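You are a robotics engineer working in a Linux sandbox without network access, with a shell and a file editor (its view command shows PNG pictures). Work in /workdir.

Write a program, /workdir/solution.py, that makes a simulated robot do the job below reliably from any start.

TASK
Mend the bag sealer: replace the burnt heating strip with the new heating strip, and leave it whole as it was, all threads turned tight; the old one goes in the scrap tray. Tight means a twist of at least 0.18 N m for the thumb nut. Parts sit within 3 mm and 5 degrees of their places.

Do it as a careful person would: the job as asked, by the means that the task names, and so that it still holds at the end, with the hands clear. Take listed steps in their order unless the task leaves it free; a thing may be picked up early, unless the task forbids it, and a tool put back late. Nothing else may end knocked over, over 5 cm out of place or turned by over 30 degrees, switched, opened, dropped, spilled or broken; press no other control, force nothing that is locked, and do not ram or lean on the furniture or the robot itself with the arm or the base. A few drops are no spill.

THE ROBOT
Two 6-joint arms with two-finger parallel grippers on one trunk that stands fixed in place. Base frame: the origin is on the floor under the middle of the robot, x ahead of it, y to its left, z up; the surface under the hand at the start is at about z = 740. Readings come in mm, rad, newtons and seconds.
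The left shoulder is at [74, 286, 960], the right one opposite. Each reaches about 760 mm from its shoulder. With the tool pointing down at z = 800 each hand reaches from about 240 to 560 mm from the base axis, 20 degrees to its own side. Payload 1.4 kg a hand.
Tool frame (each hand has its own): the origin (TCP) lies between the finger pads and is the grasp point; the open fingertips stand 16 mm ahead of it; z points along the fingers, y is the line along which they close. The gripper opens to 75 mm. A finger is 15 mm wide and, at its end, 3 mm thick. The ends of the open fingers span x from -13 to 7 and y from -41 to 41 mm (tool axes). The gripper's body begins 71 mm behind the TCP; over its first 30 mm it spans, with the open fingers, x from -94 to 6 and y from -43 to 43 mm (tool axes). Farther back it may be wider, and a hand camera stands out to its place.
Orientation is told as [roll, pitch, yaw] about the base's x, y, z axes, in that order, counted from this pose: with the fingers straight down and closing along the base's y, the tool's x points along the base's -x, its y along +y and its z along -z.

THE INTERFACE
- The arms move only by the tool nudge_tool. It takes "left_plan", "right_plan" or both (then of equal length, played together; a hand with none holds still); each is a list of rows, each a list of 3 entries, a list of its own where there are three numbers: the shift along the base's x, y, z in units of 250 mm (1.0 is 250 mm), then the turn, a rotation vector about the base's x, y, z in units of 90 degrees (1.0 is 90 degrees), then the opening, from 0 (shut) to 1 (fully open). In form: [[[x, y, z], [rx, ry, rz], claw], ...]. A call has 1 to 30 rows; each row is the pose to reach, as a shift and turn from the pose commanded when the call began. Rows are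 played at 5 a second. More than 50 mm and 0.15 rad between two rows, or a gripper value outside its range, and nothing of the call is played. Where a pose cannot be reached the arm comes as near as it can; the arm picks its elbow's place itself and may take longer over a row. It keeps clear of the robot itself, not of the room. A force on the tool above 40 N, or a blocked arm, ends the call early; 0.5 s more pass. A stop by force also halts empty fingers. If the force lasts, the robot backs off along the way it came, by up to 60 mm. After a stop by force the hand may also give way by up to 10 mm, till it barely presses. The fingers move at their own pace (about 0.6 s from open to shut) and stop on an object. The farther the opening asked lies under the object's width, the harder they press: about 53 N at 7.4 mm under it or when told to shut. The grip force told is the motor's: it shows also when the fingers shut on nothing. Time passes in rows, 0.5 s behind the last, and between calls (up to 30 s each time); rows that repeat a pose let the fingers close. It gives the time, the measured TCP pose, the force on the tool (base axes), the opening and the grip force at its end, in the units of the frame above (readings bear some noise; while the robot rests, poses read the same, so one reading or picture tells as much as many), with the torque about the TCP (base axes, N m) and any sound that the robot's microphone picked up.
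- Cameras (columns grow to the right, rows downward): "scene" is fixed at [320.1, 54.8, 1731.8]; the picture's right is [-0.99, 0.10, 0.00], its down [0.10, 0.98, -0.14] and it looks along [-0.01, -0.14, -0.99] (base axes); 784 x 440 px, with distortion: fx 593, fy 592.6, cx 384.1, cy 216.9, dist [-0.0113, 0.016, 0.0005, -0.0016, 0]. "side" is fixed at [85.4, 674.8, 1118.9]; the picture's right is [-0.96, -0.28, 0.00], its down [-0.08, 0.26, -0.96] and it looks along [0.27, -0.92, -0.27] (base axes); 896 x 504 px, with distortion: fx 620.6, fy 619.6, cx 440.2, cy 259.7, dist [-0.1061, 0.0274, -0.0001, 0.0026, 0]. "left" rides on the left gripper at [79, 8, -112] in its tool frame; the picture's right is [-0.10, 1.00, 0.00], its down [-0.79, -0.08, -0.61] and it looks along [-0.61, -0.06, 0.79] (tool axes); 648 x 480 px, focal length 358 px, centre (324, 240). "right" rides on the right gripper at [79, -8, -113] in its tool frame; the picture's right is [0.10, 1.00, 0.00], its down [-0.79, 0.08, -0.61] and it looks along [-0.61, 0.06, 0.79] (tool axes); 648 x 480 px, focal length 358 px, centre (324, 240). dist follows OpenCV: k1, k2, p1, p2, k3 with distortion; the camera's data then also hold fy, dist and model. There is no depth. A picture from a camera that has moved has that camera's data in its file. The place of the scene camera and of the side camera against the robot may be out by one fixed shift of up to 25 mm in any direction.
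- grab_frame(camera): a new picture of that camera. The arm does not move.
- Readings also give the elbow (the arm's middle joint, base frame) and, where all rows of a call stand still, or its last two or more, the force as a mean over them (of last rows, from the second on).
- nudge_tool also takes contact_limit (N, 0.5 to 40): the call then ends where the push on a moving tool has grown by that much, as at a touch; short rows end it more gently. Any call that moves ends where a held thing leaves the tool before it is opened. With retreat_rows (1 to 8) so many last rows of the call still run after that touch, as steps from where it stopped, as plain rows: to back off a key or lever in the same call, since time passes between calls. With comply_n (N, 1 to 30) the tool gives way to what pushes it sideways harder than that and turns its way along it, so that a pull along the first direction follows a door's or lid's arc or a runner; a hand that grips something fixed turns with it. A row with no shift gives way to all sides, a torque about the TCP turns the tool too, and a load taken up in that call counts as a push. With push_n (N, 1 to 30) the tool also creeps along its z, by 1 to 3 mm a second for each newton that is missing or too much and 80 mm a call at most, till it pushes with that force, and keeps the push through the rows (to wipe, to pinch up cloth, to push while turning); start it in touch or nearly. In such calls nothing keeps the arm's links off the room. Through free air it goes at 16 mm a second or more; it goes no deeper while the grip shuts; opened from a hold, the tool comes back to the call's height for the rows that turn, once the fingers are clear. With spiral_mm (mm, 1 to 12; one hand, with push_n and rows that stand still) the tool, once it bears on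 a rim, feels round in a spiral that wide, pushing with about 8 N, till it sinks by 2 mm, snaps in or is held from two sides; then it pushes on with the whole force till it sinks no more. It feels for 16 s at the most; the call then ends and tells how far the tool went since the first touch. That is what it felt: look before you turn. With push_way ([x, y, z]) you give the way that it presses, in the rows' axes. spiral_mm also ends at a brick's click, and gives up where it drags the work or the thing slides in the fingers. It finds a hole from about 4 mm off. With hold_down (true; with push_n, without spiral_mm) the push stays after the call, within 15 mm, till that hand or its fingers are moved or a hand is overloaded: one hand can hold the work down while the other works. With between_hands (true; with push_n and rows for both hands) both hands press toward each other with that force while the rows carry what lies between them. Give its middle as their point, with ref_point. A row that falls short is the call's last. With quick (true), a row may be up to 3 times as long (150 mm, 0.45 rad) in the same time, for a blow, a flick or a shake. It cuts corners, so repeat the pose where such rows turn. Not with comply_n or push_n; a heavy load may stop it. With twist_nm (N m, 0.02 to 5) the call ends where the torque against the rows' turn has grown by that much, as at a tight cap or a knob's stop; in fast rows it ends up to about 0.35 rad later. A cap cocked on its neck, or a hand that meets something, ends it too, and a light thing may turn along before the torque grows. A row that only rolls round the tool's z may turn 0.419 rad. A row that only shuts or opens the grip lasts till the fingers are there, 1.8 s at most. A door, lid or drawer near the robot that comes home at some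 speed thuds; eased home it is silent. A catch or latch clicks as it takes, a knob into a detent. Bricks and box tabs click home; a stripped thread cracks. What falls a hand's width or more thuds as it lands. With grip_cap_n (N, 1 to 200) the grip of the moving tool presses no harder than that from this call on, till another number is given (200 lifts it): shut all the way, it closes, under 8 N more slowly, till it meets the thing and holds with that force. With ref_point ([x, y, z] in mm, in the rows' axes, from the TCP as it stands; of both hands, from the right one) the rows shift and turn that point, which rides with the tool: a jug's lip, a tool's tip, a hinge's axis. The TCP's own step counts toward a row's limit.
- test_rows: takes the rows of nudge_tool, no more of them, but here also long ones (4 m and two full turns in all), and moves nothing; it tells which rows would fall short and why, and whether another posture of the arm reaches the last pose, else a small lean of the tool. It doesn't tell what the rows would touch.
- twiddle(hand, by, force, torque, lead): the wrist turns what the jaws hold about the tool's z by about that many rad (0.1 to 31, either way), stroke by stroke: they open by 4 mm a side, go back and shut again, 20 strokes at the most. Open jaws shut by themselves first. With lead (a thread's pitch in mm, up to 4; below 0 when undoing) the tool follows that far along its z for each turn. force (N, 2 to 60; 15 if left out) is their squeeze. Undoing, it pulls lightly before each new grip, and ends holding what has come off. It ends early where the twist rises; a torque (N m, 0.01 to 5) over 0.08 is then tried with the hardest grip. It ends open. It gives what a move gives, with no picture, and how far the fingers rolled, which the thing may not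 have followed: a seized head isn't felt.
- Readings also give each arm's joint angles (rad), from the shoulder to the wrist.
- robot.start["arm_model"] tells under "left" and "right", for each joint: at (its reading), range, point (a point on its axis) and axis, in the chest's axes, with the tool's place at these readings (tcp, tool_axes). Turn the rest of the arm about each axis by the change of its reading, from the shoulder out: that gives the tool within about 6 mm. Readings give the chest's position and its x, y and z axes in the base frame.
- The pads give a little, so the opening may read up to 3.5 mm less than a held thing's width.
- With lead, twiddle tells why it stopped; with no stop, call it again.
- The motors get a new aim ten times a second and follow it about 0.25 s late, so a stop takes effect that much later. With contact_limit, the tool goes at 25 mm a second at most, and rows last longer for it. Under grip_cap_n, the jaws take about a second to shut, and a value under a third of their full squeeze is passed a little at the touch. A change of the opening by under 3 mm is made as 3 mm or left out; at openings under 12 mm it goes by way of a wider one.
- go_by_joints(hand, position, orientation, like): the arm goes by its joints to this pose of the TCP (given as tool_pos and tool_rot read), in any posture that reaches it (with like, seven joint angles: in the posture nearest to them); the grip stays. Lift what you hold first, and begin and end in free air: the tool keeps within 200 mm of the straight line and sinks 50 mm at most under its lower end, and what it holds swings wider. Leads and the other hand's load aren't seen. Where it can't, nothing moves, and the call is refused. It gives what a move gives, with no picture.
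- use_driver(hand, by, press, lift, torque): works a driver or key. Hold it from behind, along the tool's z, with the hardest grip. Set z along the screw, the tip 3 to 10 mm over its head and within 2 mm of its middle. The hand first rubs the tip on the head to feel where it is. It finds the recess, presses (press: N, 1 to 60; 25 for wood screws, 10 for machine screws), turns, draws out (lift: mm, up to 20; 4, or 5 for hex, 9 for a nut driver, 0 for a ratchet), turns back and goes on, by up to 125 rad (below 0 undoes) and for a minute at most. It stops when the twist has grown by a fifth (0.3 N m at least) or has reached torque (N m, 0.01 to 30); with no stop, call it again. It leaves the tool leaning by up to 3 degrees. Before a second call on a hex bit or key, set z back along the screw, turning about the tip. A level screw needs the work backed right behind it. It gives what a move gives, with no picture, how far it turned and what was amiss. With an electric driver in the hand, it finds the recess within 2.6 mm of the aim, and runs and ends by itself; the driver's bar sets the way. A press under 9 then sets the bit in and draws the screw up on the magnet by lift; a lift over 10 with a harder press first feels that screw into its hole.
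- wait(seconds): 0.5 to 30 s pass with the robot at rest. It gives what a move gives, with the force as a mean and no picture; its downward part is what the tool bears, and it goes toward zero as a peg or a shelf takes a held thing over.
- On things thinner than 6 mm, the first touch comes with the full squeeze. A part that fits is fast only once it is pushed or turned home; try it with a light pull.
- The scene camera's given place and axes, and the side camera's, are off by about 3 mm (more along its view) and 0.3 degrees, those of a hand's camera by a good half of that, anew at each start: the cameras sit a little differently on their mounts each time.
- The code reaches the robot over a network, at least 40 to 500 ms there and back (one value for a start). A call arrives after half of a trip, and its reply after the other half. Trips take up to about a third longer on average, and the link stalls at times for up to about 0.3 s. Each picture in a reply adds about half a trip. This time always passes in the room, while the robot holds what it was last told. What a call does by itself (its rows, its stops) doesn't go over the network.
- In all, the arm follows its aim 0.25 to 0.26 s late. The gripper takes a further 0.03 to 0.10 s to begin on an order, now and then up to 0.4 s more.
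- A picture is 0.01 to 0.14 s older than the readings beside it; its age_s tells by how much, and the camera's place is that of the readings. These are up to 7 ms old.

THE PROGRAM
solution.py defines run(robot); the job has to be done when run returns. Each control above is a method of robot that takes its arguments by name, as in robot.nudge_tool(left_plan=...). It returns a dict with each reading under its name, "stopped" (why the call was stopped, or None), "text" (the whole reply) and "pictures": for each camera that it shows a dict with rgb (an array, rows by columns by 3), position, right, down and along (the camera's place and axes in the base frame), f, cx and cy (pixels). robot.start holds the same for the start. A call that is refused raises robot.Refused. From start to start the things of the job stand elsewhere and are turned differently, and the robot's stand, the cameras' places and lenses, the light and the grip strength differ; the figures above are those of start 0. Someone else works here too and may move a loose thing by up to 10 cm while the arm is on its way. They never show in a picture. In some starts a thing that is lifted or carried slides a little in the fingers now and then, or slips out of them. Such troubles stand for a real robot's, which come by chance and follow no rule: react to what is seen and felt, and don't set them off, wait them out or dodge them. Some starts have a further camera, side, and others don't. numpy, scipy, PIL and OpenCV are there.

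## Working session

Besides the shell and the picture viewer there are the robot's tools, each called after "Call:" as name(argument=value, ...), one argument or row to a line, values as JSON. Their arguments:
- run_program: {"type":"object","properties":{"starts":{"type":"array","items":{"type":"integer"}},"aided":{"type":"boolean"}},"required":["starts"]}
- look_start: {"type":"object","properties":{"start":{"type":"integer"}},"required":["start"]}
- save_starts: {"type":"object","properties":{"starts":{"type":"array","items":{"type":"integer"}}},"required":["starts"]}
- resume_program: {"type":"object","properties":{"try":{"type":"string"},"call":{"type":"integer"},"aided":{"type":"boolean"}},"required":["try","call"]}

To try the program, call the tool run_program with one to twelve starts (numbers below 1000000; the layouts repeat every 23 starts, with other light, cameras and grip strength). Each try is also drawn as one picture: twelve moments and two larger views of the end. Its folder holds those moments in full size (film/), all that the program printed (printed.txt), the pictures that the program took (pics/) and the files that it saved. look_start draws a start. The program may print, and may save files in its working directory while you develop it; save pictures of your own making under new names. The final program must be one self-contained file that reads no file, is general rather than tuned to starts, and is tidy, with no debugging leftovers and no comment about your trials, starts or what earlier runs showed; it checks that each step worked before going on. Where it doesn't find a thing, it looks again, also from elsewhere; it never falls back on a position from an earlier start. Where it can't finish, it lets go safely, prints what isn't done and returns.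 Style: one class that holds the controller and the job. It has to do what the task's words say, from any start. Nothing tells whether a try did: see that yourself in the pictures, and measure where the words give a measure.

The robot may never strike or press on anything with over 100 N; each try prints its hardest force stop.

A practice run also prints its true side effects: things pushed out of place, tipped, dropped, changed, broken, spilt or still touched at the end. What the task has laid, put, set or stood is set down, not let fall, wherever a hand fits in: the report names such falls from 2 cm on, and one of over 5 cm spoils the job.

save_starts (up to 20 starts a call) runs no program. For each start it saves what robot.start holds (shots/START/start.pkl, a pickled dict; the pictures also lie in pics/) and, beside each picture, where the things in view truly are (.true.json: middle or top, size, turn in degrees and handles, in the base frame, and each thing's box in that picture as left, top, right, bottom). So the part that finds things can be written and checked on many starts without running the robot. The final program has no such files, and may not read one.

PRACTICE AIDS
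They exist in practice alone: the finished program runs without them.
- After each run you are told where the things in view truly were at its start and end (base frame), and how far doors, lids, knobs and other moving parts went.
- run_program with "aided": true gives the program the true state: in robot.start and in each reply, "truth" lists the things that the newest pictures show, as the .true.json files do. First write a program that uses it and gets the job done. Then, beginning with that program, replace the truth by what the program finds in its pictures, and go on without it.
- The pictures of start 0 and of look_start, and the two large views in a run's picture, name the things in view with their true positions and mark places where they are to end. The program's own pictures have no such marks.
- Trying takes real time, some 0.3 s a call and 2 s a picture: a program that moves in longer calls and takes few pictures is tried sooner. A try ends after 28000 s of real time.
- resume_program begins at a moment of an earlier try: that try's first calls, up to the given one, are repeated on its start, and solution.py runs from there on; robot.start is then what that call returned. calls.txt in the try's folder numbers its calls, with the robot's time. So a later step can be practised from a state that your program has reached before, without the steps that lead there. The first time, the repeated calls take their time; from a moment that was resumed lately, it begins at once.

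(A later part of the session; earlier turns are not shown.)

```bash
cd /workdir; cat src/a_vision.py
```

```text
"""Replace the heating strip of an impulse bag sealer with two soft arms.

Poses are 4 x 4 matrices in the base frame, in mm. A part's own frame lies in the
middle of its top face, x along the part; the sealer's lies on its rail, x away from
the hinge.
"""
from contextlib import suppress
from functools import partial
from itertools import chain, islice, product
from types import SimpleNamespace

import cv2
import numpy as np
from scipy.spatial.transform import Rotation

DEG = np.pi / 180
UP = np.array([0.0, 0.0, 1.0])

# Sizes of the things.
TABLE = 740.0
RAIL = 77.0                  # the sealer's rail over the table
STUD_X, STUD_TOP = 108.0, 22.0
PITCH, THREAD = 0.8, 5.2     # a nut comes off its thread this high over its seat

# Weights of red, green, blue and the brightest of them that are higher inside an edge than outside it.
METAL, BLUE, BRASS, BROWN = (1, 0, -0.5, 0), (-1, 0, 1, 0), (0.5, 0.5, -1, 0), (1, 0, -1, 0)
CREAM, RIBBON, EYELET, DARK = (1, 0.3, -1, 0), (-1, -0.3, 1, 0), (0, 0, -1, 0), (0, 0, 0, -1)
ANY = (0, 0, 0, 0)           # an edge that may show as any change of colour


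# ---------------------------------------------------------------- geometry

def turn(vector):
    return cv2.Rodrigues(np.array(vector, float))[0]


def turn_of(matrix):
    return Rotation.from_matrix(matrix).as_rotvec()


def frame(point=(0, 0, 0), axes=None):
    pose = np.eye(4)
    pose[:3, 3] = point
    if axes is not None:
        pose[:3, :3] = axes
    return pose


def flat(point, yaw):
    return frame(point, turn([0, 0, yaw]))


def inv(pose):
    return frame(-pose[:3, :3].T @ pose[:3, 3], pose[:3, :3].T)


def at(pose, points):
    return np.asarray(points, float) @ pose[:3, :3].T + pose[:3, 3]


def twist(pose):
    return np.r_[pose[:3, 3], turn_of(pose[:3, :3])]


def yaw_of(pose):
    return np.arctan2(pose[1, 0], pose[0, 0])


def level(pose, about):
    """The level pose that agrees with a slightly tilted one at a point of its own."""
    return flat(at(pose, about), yaw_of(pose)) @ frame(np.negative(about))


def wrap(angle):
    return (angle + np.pi) % (2 * np.pi) - np.pi


def ramp(value, low, high):
    return np.clip((value - low) / (high - low), 0, 1).astype(np.float32)


def box(xs, ys, zs):
    return np.array([(x, y, z) for x in xs for y in ys for z in zs], float)


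def drum(x, radius, zs):
    return np.array([(x + radius * np.cos(a), radius * np.sin(a), z)
                     for a in np.arange(12) * 30 * DEG for z in zs])


# ---------------------------------------------------------------- pictures

def make_view(picture):
    """A picture with its colour cast and brightness evened out, and its camera."""
    rgb = np.asarray(picture["rgb"], np.float32)
    some = rgb[::4, ::4].reshape(-1, 3)
    some = some[(np.ptp(some, axis=1) < 0.25 * some.max(1)) & (some.max(1) < 245)]
    grey = np.median(some[some.sum(1) >= np.median(some.sum(1))], axis=0)
    rgb = cv2.GaussianBlur(rgb * (160 / grey).astype(np.float32), (0, 0), 0.7)
    axes = np.column_stack([picture["right"], picture["down"], picture["along"]])
    return SimpleNamespace(
        rgb=rgb, tones=np.dstack([rgb, rgb.max(-1)]),
        pose=frame(picture["position"], Rotation.from_matrix(axes).as_matrix()),
        focal=np.array([picture["f"], picture.get("fy", picture["f"])]),
        centre=np.array([picture["cx"], picture["cy"]]) - 0.5,
        dist=picture.get("dist"), blind=np.pad(np.zeros(np.subtract(rgb.shape[:2], 12), np.uint8), 6, constant_values=1))


def project(view, points):
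    local = at(inv(view.pose), points)
    xy = local[..., :2] / np.maximum(local[..., 2:], 1.0)
    if view.dist is not None:
        k1, k2, p1, p2, k3 = view.dist
        xy = np.clip(xy, -1.3, 1.3)
        x, y, r2 = xy[..., 0], xy[..., 1], (xy ** 2).sum(-1)
        gain = 1 + k1 * r2 + k2 * r2 ** 2 + k3 * r2 ** 3
        xy = np.stack([x * gain + 2 * p1 * x * y + p2 * (r2 + 2 * x * x),
                       y * gain + 2 * p2 * x * y + p1 * (r2 + 2 * y * y)], -1)
    return view.centre + view.focal * xy


def sample(image, pixels, outside=0, how=cv2.INTER_LINEAR):
    pixels = np.clip(pixels, -99, 9999).astype(np.float32)
    return cv2.remap(image, pixels[..., 0], pixels[..., 1], how, borderValue=(outside,) * 4)


def covered(mask, pixels, outside=True):
    return sample(mask, pixels, int(outside), cv2.INTER_NEAREST) > 0


def shade(view, hulls, margin=2):
    """The pixels that the given convex bodies cover."""
    mask = np.zeros_like(view.blind)
    for points in hulls:
        corners = np.clip(project(view, points), -9999, 9999).round().astype(np.int32)
        cv2.fillConvexPoly(mask, cv2.convexHull(corners), 1)
    return cv2.dilate(mask, np.ones((2 * margin + 1,) * 2, np.uint8))


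def finger_hulls(width):
    """Points around each finger and the gripper's body, in the tool frame."""
    finger = np.array([(7, 0, 16), (-3, 0, 16), (7, 3, 16), (-3, 3, 16), (-55, 0, -32), (-55, 14, -32),
                       (7, 0, -60), (7, 38, -58), (7, 30, -36), (-60, 0, -60), (-60, 38, -58)], float)
    finger[:, 1] += width / 2
    return [finger, finger * (1, -1, 1), box((-94, 8), (-62, 62), (-90, -60))]


def colours(rgb):
    """How much each pixel looks like each material, from 0 to 1."""
    r, g, b = np.moveaxis(rgb, -1, 0)
    red, yellow, blue, light = (r - g) / (r + 10), (g - b) / (g + 10), (b - r) / (b + 10), (r + g + b) / 3
    peak, tint = rgb.max(-1), np.ptp(rgb, axis=-1) / (light + 25)
    grey, ground = ramp(tint, 0.34, 0.22), cv2.morphologyEx(peak, cv2.MORPH_CLOSE, np.ones((11, 11), np.uint8))
    return dict(
        blue=ramp(blue, 0.22, 0.42) * ramp(b - g, 0, 10),
        steel=ramp(blue, 0.03, 0.08) * ramp(blue, 0.42, 0.3) * ramp(b - g, 0, 5),
        red=ramp(red, 0.36, 0.48),
        green=ramp((g - r) / (g + 10), 0.2, 0.35) * ramp(g - b, 0, 10),
        brown=ramp(red, 0.08, 0.16) * ramp(red, 0.48, 0.4) * ramp(yellow, 0.08, 0.18),
        brass=ramp(yellow, 0.1, 0.3) * ramp(red, 0.3, 0.22) * ramp(red, -0.08, 0.0),
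        cream=ramp(light / (cv2.blur(light, (11, 11)) + 1), 1.0, 1.2) * ramp(light, 100, 130) * grey,
        dark=ramp(light, 125, 90) * grey,
        burnt=ramp(peak / (ground + 1), 0.88, 0.68) * ramp(tint, 0.5, 0.32),
        table=ramp(light, 80, 110) * grey)


def top_view(view, height, middle, half, cell):
    """The level plane at that height seen from above: places, colours, and what is seen."""
    xs, ys = (m + np.arange(-h, h + 1e-6, cell) for m, h in zip(middle, np.broadcast_to(half, 2)))
    places = np.stack([*np.meshgrid(xs, ys, indexing="ij"), np.full((len(xs), len(ys)), height)], -1)
    pixels = project(view, places)
    return places, colours(sample(view.rgb, pixels)), ~covered(view.blind, pixels)


def distinct(tried, about, apart):
    """Of many (score, pose), the best three poses that don't lie together."""
    best = []
    for _, pose in sorted(tried, key=lambda entry: -entry[0]):
        if len(best) < 3 and all(np.linalg.norm(at(pose, about) - at(other, about)) > apart for other in best):
            best.append(pose)
    return best


def search(view, pattern, height, middle, half, yaws):
    """The few places where a flat pattern fits well, the best one first."""
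    cell, size = pattern.cell, pattern.size // pattern.cell * pattern.cell
    places, maps, seen = top_view(view, height, middle[:2], np.add(half, size), cell)
    seen = seen.astype(np.float32)
    u, v = np.meshgrid(*[np.arange(-size, size + 1e-6, cell)] * 2, indexing="ij")
    tried = []
    for yaw in yaws:
        x, y = u * np.cos(yaw) + v * np.sin(yaw), v * np.cos(yaw) - u * np.sin(yaw)
        score = 0
        for name, weight, zone in pattern.zones:
            inside = zone(x, y).astype(np.float32)
            there, shown = (cv2.matchTemplate(image, inside / inside.sum(), cv2.TM_CCORR) for image in (maps[name] * seen, seen))
            score = score + weight * (there + 0.1 * (weight < 0)) / (shown + 0.1) * 1.1
        for _ in range(3):
            i, j = np.unravel_index(score.argmax(), score.shape)
            tried.append((score[i, j], flat(places[i + len(u) // 2, j + len(u) // 2], yaw)))
            score[max(i - 15, 0):i + 15, max(j - 15, 0):j + 15] = -1
    return distinct([entry for entry in tried if entry[0] > 0.3], (0, 0, 0), 20)


def patch(a, b, x0=0):
    return lambda x, y: (abs(x - x0) <= a) & (abs(y) <= b)


def disc(radius):
    return lambda x, y: np.hypot(x, y) <= radius


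def border(inner, outer):
    return lambda x, y: outer(x, y) & ~inner(x, y)


def slab(colour, a, b, rim, cell):
    """The pattern of a rectangle of one colour. A pattern's zones are (colour, weight, which x, y)."""
    return SimpleNamespace(cell=cell, size=np.hypot(a, b) + 2 * rim, zones=[
        (colour, 1, patch(a, b)), (colour, -0.7, border(patch(a, b + cell), patch(a, b + rim))),
        (colour, -0.3, border(patch(a + cell, b), patch(a + 2 * rim, b)))])


PATTERNS = dict(
    sealer=SimpleNamespace(cell=4, size=190, zones=[
        ("blue", 0.7, border(patch(140, 17), patch(130, 32))), ("blue", 0.3, patch(28, 25, -157)),
        ("blue", -0.7, patch(126, 15)), ("blue", -0.3, patch(12, 40, 152))]),
    spares=slab("green", 160, 55, 16, 4), scrap=slab("red", 160, 55, 16, 4),
    new=slab("cream", 118, 6, 12, 2.5), old=slab("burnt", 118, 6, 12, 2.5), cover=slab("brown", 92, 11, 12, 3),
    nut=SimpleNamespace(cell=1.5, size=30, zones=[
        ("dark", 0.7, border(disc(7), disc(12))), ("brass", 0.3, disc(5)), ("dark", -0.8, border(disc(19), disc(28)))]))


# ---------------------------------------------------------------- models of edges
#
# An edge sample is (point, tangent, colour, radius of a rounded edge). Seen from the camera, the
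# inside lies on the left of the tangent. A model takes the camera's place in the thing's frame
# and lists (edge samples, convex bodies that may hide them).

def line(start, end, colour, step=3.0, radius=0.0):
    start, end = np.array(start, float), np.array(end, float)
    length = np.linalg.norm(end - start)
    count = max(2, int(length / step))
    return np.array([[*start + (end - start) * (i + 0.5) / count, *(end - start) / length, *colour, radius]
                     for i in range(count)])


def outline(a, b, z, colour):
    return np.vstack([line((1 - a, -b, z), (a - 1, -b, z), colour), line((a, 0.7 - b, z), (a, b - 0.7, z), colour, 1.3),
                      line((a - 1, b, z), (1 - a, b, z), colour), line((-a, b - 0.7, z), (-a, 0.7 - b, z), colour, 1.3)])


def ring(x, z, radius, colour, count=24):
    return np.array([[x + radius * np.cos(a), radius * np.sin(a), z, -np.sin(a), np.cos(a), 0, *colour, 0]
                     for a in np.arange(count) * 2 * np.pi / count])


def silhouette(edges, eye, depth):
    """The edges of a top face, with those whose wall the camera sees moved to the wall's foot."""
    edges = edges.copy()
    edges[np.cross(edges[:, 3:6], eye - edges[:, :3])[:, 2] < 0, 2] -= depth
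    return edges


def nut_model(eye):
    return [(np.vstack([ring(0, 0.4, 5.3, BRASS), ring(0, 0.4, 2.6, DARK, 12),
                        silhouette(ring(0, 0, 12.7, DARK, 36), eye, 14)]), [])]


def new_strip_model(eye):
    return [(np.vstack([outline(118, 7.04, 0, CREAM), outline(100, 1.85, 0.1, RIBBON),
                        *[ring(x, 0.1, 6.1, EYELET) for x in (-STUD_X, STUD_X)]]), [])]


def old_strip_model(eye):
    return [(np.vstack([silhouette(outline(118, 7, 0, DARK), eye, 9),
                        *[ring(x, 0.1, 6, BRASS) for x in (-STUD_X, STUD_X)]]), [])]


def cover_model(eye):
    return [(outline(92.7, 11.56, 0.3, BROWN), [])]


def contour_model(corners, colour):
    """The bare outline of a convex body."""
    def model(eye):
        rays = (corners - eye)[:, :2] / np.maximum(eye[2] - corners[:, 2:], 1.0)
        path = corners[cv2.convexHull(rays.astype(np.float32), returnPoints=False)[:, 0]]
        return [(np.vstack([line(start, end, colour, max(1.3, np.linalg.norm(end - start) / 80))
                            for start, end in zip(path, np.roll(path, -1, axis=0))]), [])]
    return model


def sealer_model(bar, nuts, untouched):
    """bar: the part that lies uppermost on the rail, if any; nuts: the top of each end's nut, or None.

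    The cover has play on its studs, so its edges count only while it is untouched.
    """
    def model(eye):
        hiding = [drum(end * STUD_X, 13.5, (top - 14, top)) if top else drum(end * STUD_X, 3, (0, STUD_TOP))
                  for end, top in nuts.items()]
        groups = [(outline(92.7, 11.56, 12.3, BROWN), hiding)] if bar == "cover" and untouched else []
        foot = {None: 0, "cover": 12}.get(bar, 9)
        for end, top in nuts.items():
            low, high = (end * STUD_X, 0, foot + 1.5), (end * STUD_X, 0, STUD_TOP - 1)
            groups.append((ring(end * STUD_X, top + 0.4, 5.3, BRASS) if top else
                           np.vstack([line(low, high, BRASS, 1.2, 2.35), line(high, low, BRASS, 1.2, 2.35)]), []))
        if bar:
            hiding = hiding + [box((-123, 123), (-12.5, 12.5) if bar == "cover" else (-7.5, 7.5), (1, foot))]
        rims = [line((-150 if side < 0 else 120, 36.5 * side, -8), (120 if side < 0 else -150, 36.5 * side, -8), BLUE, 5, 6)
                for side in (-1, 1) if eye[1] * side < 42]
        if eye[0] < 130:
            rims.append(line((126, -32, -8), (126, 32, -8), BLUE, 4, 6))
        return groups + [(outline(126, 17, 0, METAL), hiding),
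                         (np.vstack(rims), hiding + [box((-195, -150), (-30, 30), (0, 50))])]
    return model


def finger_model(width):
    y = width / 2
    sides = [((-4, y, 15), (-18.4, y, -1), 1.2), ((7, y + 5.2, -1), (7, y + 2.6, 13), 1.2),
             ((7, y + 2.2, 13.9), (7, y + 0.4, 13.9), 0.4)]
    edges = [line(*np.multiply((start, end), (1, side, 1))[::side], DARK, step)
             for start, end, step in sides for side in (1, -1)]
    return lambda eye: [(np.vstack(edges), [])]


# ---------------------------------------------------------------- fitting a model to a picture

def lay_out(view, model, pose):
    """A model's edge samples in the picture: pixels, outward normals and which ones can be seen."""
    groups = model(at(inv(pose), view.pose[:3, 3]))
    edges = np.vstack([group for group, _ in groups])
    points = at(pose, edges[:, :3])
    pixels = project(view, points)
    along = project(view, points + 0.5 * edges[:, 3:6] @ pose[:3, :3].T) - pixels
    normal = along[:, ::-1] * (-1, 1) / (np.linalg.norm(along, axis=1, keepdims=True) + 1e-9)
    bulge = normal * edges[:, 10:] * view.focal[0] / np.maximum(at(inv(view.pose), points)[:, 2:], 1.0)
    pixels, first, free = pixels + bulge, 0, []
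    for group, hulls in groups:
        mask = shade(view, [at(pose, hull) for hull in hulls])
        free.append(~covered(mask, pixels[None, first:first + len(group)], False)[0])
        first += len(group)
    return SimpleNamespace(points=edges[:, :3], colours=edges[:, 6:10], pixels=pixels, normal=normal, bulge=bulge,
                           free=np.concatenate(free), ends=abs(edges[:, 3]) < 0.9)


def contrast(drop, weights):
    """How strongly an edge of some colour shows in a drop of the tones across it."""
    return (drop * weights).sum(-1) if weights.any() else abs(drop).max(-1)


def balance(found, shown, ends):
    """The share of the visible edges that were found, the long ones and the ends counting alike."""
    return sum((found * shown * kind).sum(-1) / ((shown * kind).sum(-1) + 3) for kind in (ends, ~ends)) / 2


def hunt(view, model, guess, span, swing, about):
    """The best few places of a model on a grid of shifts and turns in its own plane."""
    edges = lay_out(view, model, guess)
    step = max(1.2, np.linalg.norm(at(guess, about) - view.pose[:3, 3]) / view.focal[0] * 3, span / 20)
    shifts = np.arange(-(span // step), span // step + 1) * step
    grid = np.array([(x, y, 0) for x in shifts for y in shifts])
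    soft = cv2.GaussianBlur(view.tones, (0, 0), 1.3)
    slopes = [cv2.Sobel(soft, cv2.CV_32F, *order, scale=1 / 8) for order in ((1, 0), (0, 1))]
    tried = []
    for yaw in np.arange(-swing, swing + 0.1, 1.0) * DEG:
        pose = guess @ frame(about, turn([0, 0, yaw])) @ frame(-about)
        pixels = project(view, at(pose, edges.points + grid[:, None])) + edges.bulge
        fall = contrast(-sum(sample(slope, pixels) * edges.normal[:, k, None] for k, slope in enumerate(slopes)), edges.colours)
        scores = balance(ramp(fall, 1, 6), edges.free & ~covered(view.blind, pixels), edges.ends)
        tried += [(scores[i], pose @ frame(grid[i])) for i in np.argsort(-scores)[:12]]
    return distinct(tried, about, 3)


def find_edges(view, edges, reach):
    """How far along its normal each sample's edge lies in the picture, and how sharp it is."""
    steps = np.arange(-reach - 1.5, reach + 1.6, 0.5)
    across = edges.pixels[:, None] + edges.normal[:, None] * steps[:, None]
    along = edges.normal[:, None, ::-1] * (1, -1)
    profile = sum(sample(view.tones, across + k * along, how=cv2.INTER_CUBIC) for k in (-1, 0, 1)) / 3
    fall, steps = contrast(profile[:, :-2] - profile[:, 2:], edges.colours[:, None]), steps[1:-1]
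    peak = 1 + np.argmax((fall * np.exp(-0.3 * (steps / reach) ** 2))[:, 1:-1], axis=1)
    before, top, after = (fall[np.arange(len(peak)), peak + k] for k in (-1, 0, 1))
    offset = steps[peak] + 0.25 * np.clip((before - after) / np.minimum(before - 2 * top + after, -1e-6), -2, 2)
    return offset, np.where(top >= np.maximum(before, after) - 0.3, top, 0)


def fit(view, model, guess, spread, about, start, reaches=(6, 4, 3, 2, 2)):
    """Move a model from start till its edges lie on the picture's, held to guess as spread says."""
    def moved(change):
        return guess @ frame(about + change[:3], turn(change[3:])) @ frame(-about)

    def across(change):
        return (project(view, at(moved(change), edges.points)) * edges.normal).sum(1)

    spread = np.array(spread) * (1, 1, 1, DEG, DEG, DEG)
    change = twist(frame(-about) @ inv(guess) @ start @ frame(about))
    for reach in reaches:
        edges = lay_out(view, model, moved(change))
        offset, sharp = find_edges(view, edges, reach)
        shown = edges.free & ~covered(view.blind, edges.pixels[None])[0]
        now = across(change)
        slopes = np.column_stack([(across(change + 1e-4 * e) - now) / 1e-4 for e in np.eye(6)])
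        for softness in (0.6, 0.3, 0.2, 0.2):
            miss = across(change) - now - offset
            weight = shown * ramp(sharp, 3, 10) / (1 + (miss / (softness * reach)) ** 2) ** 2 / (0.3 * reach) ** 2
            stiffness = slopes.T @ (slopes * weight[:, None]) + np.diag(spread ** -2)
            change = change - np.linalg.solve(stiffness, slopes.T @ (weight * miss) + change / spread ** 2)
    good = shown & (sharp > 4) & (abs(miss) < 0.9)
    return SimpleNamespace(pose=moved(change), share=balance(good, shown, edges.ends), doubt=np.linalg.inv(stiffness),
                           pixels=edges.pixels, good=good, shown=shown, miss=miss, sharp=sharp, change=change)


def locate(view, model, guess, spread, about=(0, 0, 0), span=0, swing=0):
    """Find a model near a guess.

    spread: how far the guess may be off along and about its own axes (mm and degrees, turning
    about the given point); span and swing: how far to search for it in its plane.
    """
    about = np.array(about, float)
    starts = [guess] + (hunt(view, model, guess, span, swing, about) if span else [])
    return max((fit(view, model, guess, spread, about, start) for start in starts), key=lambda found: found.share)
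```

```bash
cd /workdir; cat src/b_arm.py; sed -n 1,420p src/c_job.py
```

```text
# ---------------------------------------------------------------- the arms

SIDE = {"left": 1, "right": -1}
TIP = np.array([2.0, 0.0, 16.0])          # the middle between the fingertips, in the tool frame
DOWN = np.diag([-1.0, 1.0, -1.0])
BODY = [(np.eye(4), (-200, -600, 600), (160, 600, 839))] + [
    (frame((60, 300 * side, 0)), (-50, -60, 0), (70, 60, 1020)) for side in (1, -1)]


def hand_pose(tip, yaw, lean=0.0, tilt=0.0):
    """The tool with its fingertips at a point; they lean away from the camera and tilt sideways (degrees)."""
    axes = turn([0, 0, yaw]) @ turn([tilt * DEG, 0, 0]) @ turn([0, -lean * DEG, 0]) @ DOWN
    return frame(tip, axes) @ frame(-TIP)


def raised(pose, height):
    return frame(height * UP) @ pose


def step_to(start, goal):
    """The shift and the turn, along and about the base's axes, from one pose to another."""
    return np.r_[goal[:3, 3] - start[:3, 3], turn_of(goal[:3, :3] @ start[:3, :3].T)]


def stepped(pose, step):
    return frame(pose[:3, 3] + step[:3], turn(step[3:]) @ pose[:3, :3])


def between(start, goal, pace=35.0):
    """Poses on the straight way from one pose to another."""
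    step = step_to(start, goal)
    count = max(1, int(np.ceil(max(np.linalg.norm(step[:3]) / pace, np.linalg.norm(step[3:]) / 0.13))))
    return [stepped(start, step * i / count) for i in range(1, count + 1)]


def linkage(hand, pose):
    """The arm at a tool pose: a point on each joint's axis, the axes, and about how many mm it keeps off its limits."""
    x, z = pose[:3, 0], pose[:3, 2]
    base, wrist = np.array([60.0, 300 * SIDE[hand], 960]), at(pose, (-43.8, 0, -166.4))
    out, across, _ = turn([0, 0, np.arctan2(*(wrist - base)[1::-1])]).T
    pitch = np.arctan2(z @ out, z[2]) % (2 * np.pi)
    shoulder, crook = base + 20 * out, wrist - 74 * (np.sin(pitch) * out + np.cos(pitch) * UP)
    stretch = np.linalg.norm(crook - shoulder)
    knee = np.arccos(np.clip((stretch ** 2 - 264 ** 2 - 252.2 ** 2) / (2 * 264 * 252.2), -1, 1))
    upper = (np.arctan2((crook - shoulder) @ out, crook[2] - 960)
             - np.arctan2(252.2 * np.sin(knee), 264 + 252.2 * np.cos(knee)))
    elbow = shoulder + 264 * (np.sin(upper) * out + np.cos(upper) * UP)
    sway = np.cos(pitch) * out - np.sin(pitch) * UP
    roll = np.arctan2(-sway @ pose[:3, 1], sway @ x)
    ease = min(503 - stretch, 200 * (2.7 - knee), 200 * (1.46 - abs(pitch - upper - knee - 0.24)), 200 * (1.97 - abs(roll)))
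    return np.array([base, shoulder, elbow, crook, wrist, wrist]), np.array([UP, across, across, across, sway, z]), ease


def bend(hand, pose, offsets):
    """What takes a pose as the motors read it to the true one, when the joints are off by these angles."""
    points, axes, _ = linkage(hand, pose)
    whole = np.eye(4)
    for point, axis, angle in zip(points, axes, offsets):
        swing = turn(axis * angle)
        whole = whole @ frame(point - swing @ point, swing)
    return whole


def arm_balls(hand, pose, opening):
    """Balls (x, y, z, radius) that fill the hand and the arm."""
    finger = np.array([(2, -2, 10, 5), (0, 4, -12, 9), (-25, 2, -14, 7), (0, 12, -32, 11), (-48, 5, -32, 9),
                       (0, 21, -52, 13), (-45, 14, -55, 13), (-84, 6, -55, 12)], float) + (0, opening / 2, 0, 0)
    half = np.vstack([finger, (0, 31, -80, 18), (-84, 31, -80, 18)])
    balls = np.vstack([half, half * (1, -1, 1, 1), (79, 0, -112, 34), (35, 0, -112, 15), (-44, 0, -110, 40)])
    balls[:, :3] = at(pose, balls[:, :3])
    (_, _, elbow, crook, wrist, _), axes, _ = linkage(hand, pose)
    links = [wrist, wrist - 45 * axes[4], crook - 25 * axes[4]] + [crook + (elbow - crook) * k for k in (0, 0.25, 0.5, 0.75)]
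    return np.vstack([balls, np.column_stack([links, np.full(len(links), 42.0)])])


def gap(balls, blocks):
    """The least distance between balls and blocks (pose, low corner, high corner); one for each set of balls."""
    least = np.inf
    for pose, low, high in blocks:
        local = at(inv(pose), balls[..., :3])
        out = np.maximum(low - local, local - high)
        apart = np.linalg.norm(np.maximum(out, 0), axis=-1) + np.minimum(out.max(-1), 0) - balls[..., 3]
        least = np.minimum(least, apart.min(-1))
    return least


# ---------------------------------------------------------------- the job

def part(title, pattern, model, half, depth, seat, catch, grips):
    """What is known of a part.

    half: half its length and width; depth: its height; seat: its place on the sealer;
    catch: how high over its seat it is when a stud begins to enter it.
    """
    is_round, radius = half[0] == half[1], max(half[1], depth / 2)
    xs = np.linspace(radius - half[0], half[0] - radius, 1 if radius == half[0] else 12)
    return SimpleNamespace(
        title=title, model=model, pattern=pattern, round=is_round, half=half, depth=depth, seat=frame(seat),
        catch=catch, grips=grips, opening=37 if is_round else min(2 * half[1] + 11, 32),
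        hole=np.array([0 if is_round else -STUD_X, 0, -depth / 2]), balls=np.array([(x, 0, -depth / 2, radius) for x in xs]),
        hull=box((-half[0], half[0]), (-half[1], half[1]), (-depth, 0)))


def bar_grips(depth, x=40 - STUD_X):
    """Ways to hold a bar near its hole at -x, the best first. Only level ones can set it on the studs."""
    ways = [(lean, 0) for lean in (0, 10, -10, 20, 30)] + [(0, side * tilt) for tilt in (10, 15, 20, 24, 28) for side in (1, -1)]
    return [hand_pose((x, 0, 2 - depth + 0.12 * abs(tilt)), 0, lean, tilt) for lean, tilt in ways]


def attitudes(thing, material, colour):
    """The ways in which a part may lie, each described like a part: upright, on its side and, for a bar, on its back."""
    (a, b), ways = thing.half, [thing]
    for half, depth in (((a, thing.depth / 2), 2 * b), (thing.half, thing.depth))[:1 if thing.round else 2]:
        way = part(thing.title, slab(material, *half, 10, thing.pattern.cell), None, half, depth, (0, 0, 0), 0,
                   bar_grips(depth - 8, 0) if thing.round else bar_grips(min(depth, 14)))
        corners = drum(0, a, (-half[1], half[1]))[:, [0, 2, 1]] - a * UP if thing.round else way.hull
        way.model = contour_model(corners, colour)
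        ways.append(way)
    return ways


def hinged(hole, tilt, yaw):
    """The turn of a part about its hole that lifts its far end and swings it sideways."""
    return frame(hole, turn([0, 0, yaw]) @ turn([0, -tilt, 0])) @ frame(-hole)


def sloped(point, yaw, slope):
    """The pose of a part whose x rises at that angle."""
    return flat(point, yaw) @ frame(axes=turn([0, -slope, 0]))


def is_tilted(tool):
    return abs(tool[2, 1]) > 7 * DEG


def lead(angle):
    return PITCH * angle / (2 * np.pi)


NUT_GRIPS = [hand_pose((-1, 0, 5 * np.sin(lean * DEG) - 10.5), 0, lean) for lean in (15, 10, 20, 25, 5, 30, 0, 35)]
PARTS = dict(
    old=part("burnt strip", PATTERNS["old"], old_strip_model, (118, 7), 9, (0, 0, 9), 21, bar_grips(9)),
    new=part("new strip", PATTERNS["new"], new_strip_model, (118, 7), 9, (0, 0, 9), 21, bar_grips(9)),
    cover=part("strip cover", PATTERNS["cover"], cover_model, (123, 12), 11, (0, 0, 12), 12.5, bar_grips(11)),
    rear=part("rear nut", PATTERNS["nut"], nut_model, (13, 13), 14, (-STUD_X, 0, 26), 9.5, NUT_GRIPS),
    front=part("front nut", PATTERNS["nut"], nut_model, (13, 13), 14, (STUD_X, 0, 26), 9.5, NUT_GRIPS))
ATTITUDES = {name: attitudes(PARTS[name], *looks) for name, looks in dict(
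    old=("burnt", DARK), new=("cream", CREAM), cover=("steel", ANY), rear=("dark", DARK), front=("dark", DARK)).items()}
NUTS = ("front", "rear")
HOME = {"left": hand_pose((230, 400, 975), 0.4), "right": hand_pose((235, -340, 975), 0)}
HOVER, OVER_STUDS = 28.0, 42.0
FLATTEST = 60 * DEG          # how far a hand can tilt sideways with its fingertips on the table
SINK = 12.0                  # how far a hole is sent down over the top of its stud
TIGHT = 0.33                 # N m; well over the twist asked, since friction blurs the reading
TRAYS = ("spares", "scrap")
TRAY_WALLS = [((-160, y - 2, -4), (160, y + 2, 12)) for y in (-53, 53)] + [((x - 2, -55, -4), (x + 2, 55, 12)) for x in (-158, 158)]


class Setback(Exception):
    """A step went wrong and can be tried again."""


class Mender:
    """The controller and the job."""

    def __init__(self, robot):
        self.robot, self.state = robot, robot.start
        self.opening = dict(left=75.0, right=75.0)
        self.sent = {hand: self.reading(hand) for hand in SIDE}    # the reading that the last command stands for
        self.camera = {hand: inv(self.reading(hand)) @ make_view(robot.start["pictures"][hand]).pose for hand in SIDE}
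        self.mount = {hand: np.zeros(3) for hand in SIDE}    # how far each hand's camera sits from its given place
        self.shift = np.zeros(3)                             # the same for the scene camera
        # Each arm's joint offsets, then the sealer's x, y and yaw, with their covariance.
        self.belief = np.zeros(15)
        self.doubt = np.diag(np.r_[np.tile([1.2, 1.5, 1.8, 2.5, 1.5, 3.0], 2) * DEG, 25, 25, DEG] ** 2)
        self.parts = dict(PARTS)                             # each part in its present attitude
        self.lying = {}                                      # poses of the trays and of the loose parts
        self.fitted = {"old": 0.0, "cover": 0.0, "rear": 0.0, "front": 0.0}    # each one's height over its seat
        self.tight = set()                                   # the nuts that have been put back and tightened
        self.held = None
        self.stray = None                                    # a part that has slipped and lies where it fell
        self.last = {}                                       # where each loose part was last seen or held
        self.searched = []                                   # where a close look didn't find the fallen part
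        self.rolling = np.array([-1.0, 0, 0])                # the way in which it was last rolled
        self.reserved = {}                                   # spots kept free for bars that are still on the sealer
        self.overviews = []
        self.surveyed = False
        self.tries = 0                                       # how often the present step has gone wrong

    # ------------------------------------------------------------ where the hands and the things are

    def reading(self, hand):
        return frame(self.state[f"{hand}_tool_pos"], Rotation.from_euler("xyz", self.state[f"{hand}_tool_rot"]).as_matrix() @ DOWN)

    def bent(self, hand, reading, belief=None):
        first = 0 if hand == "left" else 6
        return bend(hand, reading, (self.belief if belief is None else belief)[first:first + 6])

    def tool(self, hand):
        reading = self.reading(hand)
        return self.bent(hand, reading) @ reading

    def aim(self, hand):
        return self.bent(hand, self.sent[hand]) @ self.sent[hand]

    def as_read(self, hand, pose):
        return inv(self.bent(hand, inv(self.bent(hand, pose)) @ pose)) @ pose

    def sealer(self, belief=None):
        x, y, yaw = (self.belief if belief is None else belief)[12:]
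        return flat((x, y, TABLE + RAIL), yaw)

    def place_of(self, name):
        return raised(self.sealer() @ self.parts[name].seat, self.fitted[name]) if name in self.fitted else self.lying[name]

    def sealer_blocks(self):
        sealer = self.sealer()
        return [(sealer, (-188, -43, -RAIL), (132, 43, -2)), (sealer, (-110, 0, -65), (60, 54, -25)),
                (sealer, (-194, -32, 0), (-152, 32, 50)),
                (sealer @ frame((-172, 0, 37), turn([0, 40 * DEG, 0])), (-340, -26, -24), (0, 26, 26))]

    def blocks(self, but=(), studs=False):
        """What stands in the way, the table first, apart from the parts named."""
        parts = [name for name in [*self.fitted, *self.lying] if name in PARTS and name not in but]
        return ([(np.eye(4), (0, -900, 0), (1000, 900, TABLE - 2))] + self.sealer_blocks()
                + [(self.place_of(name), self.parts[name].hull[0], self.parts[name].hull[-1]) for name in parts]
                + [(self.lying[tray], low, high) for tray in TRAYS if tray in self.lying for low, high in TRAY_WALLS]
                + [(self.sealer(), (x - 3, -3, 0), (x + 3, 3, STUD_TOP)) for x in (-STUD_X, STUD_X) if studs])

    def room(self, hand, pose, opening, blocks):
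        """How far the arm keeps from the things at a pose; below 0 also where it can't get."""
        ease = linkage(hand, pose)[2]
        if ease < -25:
            return ease
        reading = self.as_read(hand, pose)
        ease = min(linkage(hand, reading)[2], gap(arm_balls(hand, reading, opening)[:-5], BODY))
        return ease if ease < 0 else gap(arm_balls(hand, pose, opening), blocks)

    # ------------------------------------------------------------ moving

    def play(self, hand, poses, openings=None, touching=False, **options):
        """Take a hand through poses, five a second. Returns why the robot stopped, if it did.

        What the hand falls short in free air is made up for from the next move on: wholly after a
        long move, where it is sag, and in part after a short one, where it is mostly friction.
        """
        openings = np.broadcast_to(self.opening[hand] if openings is None else openings, len(poses))
        self.opening[hand] = float(openings[-1])
        for first in range(0, len(poses), 22):
            sent, aims = self.sent[hand], [self.as_read(hand, pose) for pose in poses[first:first + 22]]
            steps = [step_to(sent, aim) for aim in aims]
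            rows = [[(step[:3] / 250).tolist(), (step[3:] / (90 * DEG)).tolist(), float(opening) / 75]
                    for step, opening in zip(steps, openings[first:])]
            try:
                self.state = self.robot.nudge_tool(**{f"{hand}_plan": rows}, **options)
            except self.robot.Refused as refusal:
                raise Setback(f"the {hand} arm refused a move: {refusal}") from refusal
            share = np.r_[np.full(3, min(1, 0.4 + np.linalg.norm(steps[-1][:3]) / 120)), 1, 1, 1]
            share = 1 if self.state["stopped"] else 0 if touching else share
            self.sent[hand] = stepped(aims[-1], share * step_to(aims[-1], self.reading(hand)))
            if self.state["stopped"]:
                break
        self.check_grip()
        return self.state["stopped"]

    def check_grip(self):
        if self.held and self.state[f"{self.held.hand}_grip_width"] < 2 * self.parts[self.held.name].half[1] - 6.5:
            self.last[self.held.name] = self.tool(self.held.hand) @ self.held.pose
            self.stray, self.held = self.held.name, None
            self.lying.pop(self.stray, None)
            raise Setback(f"the {self.parts[self.stray].title} slipped out of the fingers")

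    def go(self, hand, pose, opening=None, step=35.0, **options):
        return self.play(hand, between(self.aim(hand), pose, step) + [pose], opening, **options)

    def off(self, hand, pose):
        """From the fingertips to where they would be at a pose."""
        return at(pose, TIP) - at(self.tool(hand), TIP)

    def settle(self, hand, pose, within, opening=None, step=12.0):
        for _ in range(4):
            self.go(hand, pose, opening, step)
            if np.linalg.norm(self.off(hand, pose)[:2]) < within:
                break

    def set_fingers(self, hand, opening):
        self.play(hand, [self.aim(hand)] * 3, opening, True)

    def rise(self, hand, height, step):
        """Raise a hand from where it is; close to the robot's body, also away from that."""
        tool = self.tool(hand)
        self.go(hand, frame((0.5 * height * (tool[0, 3] < 205), 0, height)) @ tool, step=step)

    def aloft(self, hand, pose):
        """The pose lifted over the sealer, and drawn in as far as the arm needs for that."""
        pose = raised(pose, max(0, TABLE + RAIL + 70 - at(pose, TIP)[2]))
        inward = np.array([60, 300 * SIDE[hand], pose[2, 3]]) - pose[:3, 3]
        ways = [frame(inward * k / np.linalg.norm(inward)) @ pose for k in range(0, 120, 10)]
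        return next((way for way in ways if linkage(hand, self.as_read(hand, way))[2] > 0), pose)

    def route(self, hand, start, goal, opening, held):
        """The shortest way through free air that has room, else the roomiest one, as poses; or None."""
        blocks = self.blocks([held.name] if held else [], True)

        def room(pose):
            least = self.room(hand, pose, opening, blocks)
            if held:
                balls = self.parts[held.name].balls.copy()
                balls[:, :3] = at(pose @ held.pose, balls[:, :3])
                least = min(least, gap(balls, blocks + BODY) + 4)
            return least

        def wanted(pose):
            """The hand strays by a centimetre on its way, but hardly when it goes straight up or down."""
            return min(22, *(there + 0.6 * np.linalg.norm(step_to(end, pose) * (1, 1, 0, 60, 60, 60)) for end, there in ends))

        hubs = [hand_pose((x, y, 930), yaw) for x, y in ((310, 150 * SIDE[hand]), (300, 300 * SIDE[hand]), (330, 0), self.belief[12:14])
                for yaw in (-0.5 * SIDE[hand], yaw_of(goal) + np.pi, yaw_of(start) + np.pi)]
        up, over, ends = self.aloft(hand, start), self.aloft(hand, goal), [(end, room(end) - 2) for end in (start, goal)]
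        best = (-np.inf, None)
        for stops in [[goal], [up, goal], [over, goal], [up, over, goal]] + [[up, hub, over, goal] for hub in hubs]:
            legs = list(zip([start] + stops, stops))
            rooms = np.array([(room(pose), wanted(pose)) for leg in legs for pose in between(*leg, 15)])
            spare = (rooms[:, 0] - rooms[:, 1]).min()
            if rooms[:, 0].min() > min(0, ends[0][1]) and spare > best[0] + 1:
                best = spare, [pose for leg in legs for pose in between(*leg) + [leg[1]]]
            if best[0] >= 0:
                break
        return best[1]

    def travel(self, hand, goal, opening=None):
        other = "left" if hand == "right" else "right"
        if goal is not HOME[hand] and np.linalg.norm(self.off(other, HOME[other])) > 30:
            self.travel(other, HOME[other])
        if opening and opening < self.opening[hand] - 10:
            self.set_fingers(hand, opening)
        held = self.held if self.held and self.held.hand == hand else None
        width = 2 * self.parts[held.name].half[1] if held else max(self.opening[hand], opening or 0)
        poses = self.route(hand, self.aim(hand), goal, width, held)
        if not poses:
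            raise Setback(f"no free way for the {hand} hand")
        if self.play(hand, poses, opening) or np.linalg.norm(self.off(hand, goal)) > 20:
            raise Setback(f"the {hand} arm was stopped on its way")

    def lower(self, hand, pose):
        """Go down to a pose, pressing with a few newtons at most. Returns how far above it the hand came to rest."""
        extra = 0
        for _ in range(3):
            self.go(hand, raised(pose, -extra), step=4.0, touching=True, contact_limit=15)
            above = -self.off(hand, pose)[2]
            if above < 1.8 or extra >= 8:
                break
            extra = min(8, extra + above)
        return above

    # ------------------------------------------------------------ seeing

    def look(self, hand):
        view = make_view(self.robot.grab_frame(camera=hand)["pictures"][hand])
        view.hand, view.reading = hand, view.pose @ inv(self.camera[hand])
        self.aim_view(view)
        view.blind |= shade(view, [at(view.tool, hull) for hull in finger_hulls(self.state[f"{hand}_grip_width"])], 3)
        return view

    def aim_view(self, view):
        view.tool = self.bent(view.hand, view.reading) @ view.reading
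        view.pose = view.tool @ frame(self.mount[view.hand]) @ self.camera[view.hand]

    def find_mount(self, hand):
        """Measure how the hand's camera sits, by where it sees the open fingertips."""
        view = make_view(self.robot.grab_frame(camera=hand)["pictures"][hand])
        view.pose = self.camera[hand]
        found = locate(view, finger_model(self.state[f"{hand}_grip_width"]), np.eye(4), (2, 2, 2, 0.01, 0.01, 0.01), span=4)
        if found.share > 0.3:
            self.mount[hand] = -found.pose[:3, 3]

    def sealer_edges(self):
        bar = next((name for name in ("cover", "new", "old") if name in self.fitted), None)
        return sealer_model(bar, {end: 26 + self.fitted[name] if name in self.fitted else None
                                  for end, name in ((-1, "rear"), (1, "front"))}, "old" in self.fitted)

    def see_sealer(self, view, span=8):
        """Find the sealer in a hand's view and learn the arm's offsets from it. Returns its pose as that view has it."""
        guess, hand = self.sealer(), view.hand
        about = np.array([np.clip(at(inv(guess), view.tool[:3, 3])[0], -STUD_X, STUD_X), 0, 0])
        few_edges = "cover" in self.fitted and "old" not in self.fitted
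        spread = (15, 15, 0.5, 0.2, 0.2, 4) if few_edges else (15, 15, 6, 3, 3, 4)
        found = locate(view, self.sealer_edges(), guess, spread, about, span, span // 5)
        if found.share < 0.6:
            if span < 30:
                return self.see_sealer(view, 32)
            raise Setback("the sealer isn't where it was")
        as_read = inv(self.bent(hand, view.reading)) @ found.pose

        def miss(belief):
            seen = self.bent(hand, view.reading, belief) @ as_read
            return twist(frame(-about) @ inv(self.sealer(belief)) @ seen @ frame(about))

        now = miss(self.belief)
        slopes = np.column_stack([(miss(self.belief + 1e-5 * e) - now) / 1e-5 for e in np.eye(15)])
        noise = found.doubt + np.diag(np.r_[0.6, 0.6, 0.8, np.full(3, 0.25 * DEG)] ** 2)
        self.doubt += np.diag(np.r_[np.full(12, 0.03 * DEG), 0.2, 0.2, 0.05 * DEG] ** 2)
        if now @ np.linalg.solve(slopes @ self.doubt @ slopes.T + noise, now) > 30:
            self.doubt[12:, 12:] += np.diag([20, 20, 5 * DEG]) ** 2
        gain = self.doubt @ slopes.T @ np.linalg.inv(slopes @ self.doubt @ slopes.T + noise)
        self.belief -= gain @ now
        self.doubt -= gain @ slopes @ self.doubt
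        self.aim_view(view)
        return self.bent(hand, view.reading) @ as_read

    def match_part(self, view, name, guess, span):
        """Fit a part that lies near the guess, by the end that is under the hand; a fallen one may lie aslant."""
        thing = self.parts[name]
        about = (min(0, 28 - thing.half[0]), 0, 0)
        spin, swing = (0.01, 0) if thing.round else (5, span // 4) if about[0] else (90, 3 * span)
        slack = (8, 10, 5) if name == self.stray else (2.5, 0.6, 0.6)
        return locate(view, thing.model, guess, (15, 15, *slack, spin), about, span, swing)

    def see_part(self, view, name, guess):
        for span in (8, 30):
            found = self.match_part(view, name, guess, span)
            if found.share > 0.6:
                return found.pose
        raise Setback(f"the {self.parts[name].title} isn't where it was")

    def see_held(self, view):
        """Measure how the part sits in the fingers, and hide it from what else is sought in the view.

        It is taken to sit about as it was grasped, unless a pose further from that fits clearly better.
        Tells whether it was found.
        """
        held, thing = self.held, self.parts[self.held.name]
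        guess, about = view.tool @ held.grasped, at(inv(held.grasped), TIP)
        priors = ([(1.5, 0.6, 1, 1, 1.5, 0.01), (6, 0.8, 5, 2, 15, 0.01)] if thing.round else
                  [(3, 0.5, 1.5, 1.5, 1.2, 0.3), (15, 0.6, 4, 2, 10, 0.6)])
        found, slid = (locate(view, thing.model, guess, spread, about, 2 * spread[0]) for spread in priors)
        if slid.share > max(found.share + 0.1, 0.55):
            found, held.grasped = slid, inv(view.tool) @ slid.pose
        if found.share > 0.45:
            held.pose = inv(view.tool) @ found.pose
        view.blind |= shade(view, [at(view.tool @ held.pose, drum(0, 13, (-14, 0)) if thing.round else thing.hull)])
        return found.share > 0.45

    def look_at(self, end, height=45, swing=0, inward=0):
        """A view of the sealer's front or rear end, by the hand on that side."""
        hand, nut = "left" if end == "front" else "right", at(self.sealer(), self.parts[end].seat[:3, 3])
        yaw = np.arctan2(nut[1] - 300 * SIDE[hand], nut[0] - 60)
        for back in range(inward, 200, 10):
            way = hand_pose(nut + height * UP - back * turn([0, 0, yaw])[:, 0], yaw - swing * DEG * SIDE[hand], 15)
            if self.room(hand, way, 75, self.blocks()) > 15:
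                self.travel(hand, way, 75)
                return self.look(hand)
        raise Setback(f"the sealer's {end} end is out of reach")

    def go_home(self):
        for hand in SIDE:
            if np.linalg.norm(self.off(hand, HOME[hand])) > 30:
                self.travel(hand, HOME[hand])

    def look_down(self):
        """The scene camera's view, with the arms and what they hold marked as hidden."""
        view = make_view(self.robot.grab_frame(camera="scene")["pictures"]["scene"])
        view.pose[:3, 3] += self.shift
        for hand in SIDE:
            view.blind |= shade(view, [ball[:3] + box(*[(-ball[3], ball[3])] * 3) for ball in arm_balls(hand, self.tool(hand), 75)])
        if self.held:
            view.blind |= shade(view, [at(self.tool(self.held.hand) @ self.held.pose, self.parts[self.held.name].hull)])
        return view

    def other_views(self, moving):
        """Further views of the table: the scene camera's again and, if they may move, the hands' from above it."""
        yield self.look_down()
        for hand in SIDE if moving else ():
            for x, y in ((270, 420), (290, 250), (290, 80), (430, 250), (430, 80), (400, -80)):
                station = hand_pose((x, y * SIDE[hand], 930), np.arctan2((y - 300) * SIDE[hand], x - 60), 20)
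                if self.room(hand, station, 75, self.blocks()) > 25:
                    self.travel(hand, station, 75)
                    yield self.look(hand)

    def spot_sealer(self, view):
        """The sealer's pose in a view of the table, or None."""
        for place in search(view, PATTERNS["sealer"], TABLE + RAIL, (450, -100), (200, 280), np.arange(0, 360, 4) * DEG):
            found = locate(view, self.sealer_edges(), place, (10, 10, 12, 0.3, 0.3, 3), span=10, swing=3)
            if found.share > 0.4:
                return found.pose
        return None

    def spot_tray(self, view, name):
        """A tray's pose in a view of the table, or None."""
        places = search(view, PATTERNS[name], TABLE + 12, (370, 0), (230, 420), np.arange(0, 180, 2) * DEG)
        return raised(places[0], -8) if places else None

    def tray_moved(self, name):
        """Whether a tray's colour shows beside the place where it was."""
        tray = self.lying[name]
        places, maps, seen = top_view(self.look_down(), TABLE + 10, tray[:2, 3], 300, 5)
        beyond = (abs(at(inv(tray), places)[..., :2]) - (160, 55)).max(-1)
        return (maps[PATTERNS[name].zones[0][0]] * seen)[(beyond > 12) & (beyond < 110)].sum() * 5 ** 2 > 1000

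    def floor_at(self, point):
        """The height of what a loose part lies on there."""
        trays = [self.lying[name] for name in TRAYS if name in self.lying]
        return TABLE + 4 * any(np.all(abs(at(inv(tray), point)[:2]) < (160, 55)) for tray in trays)
```

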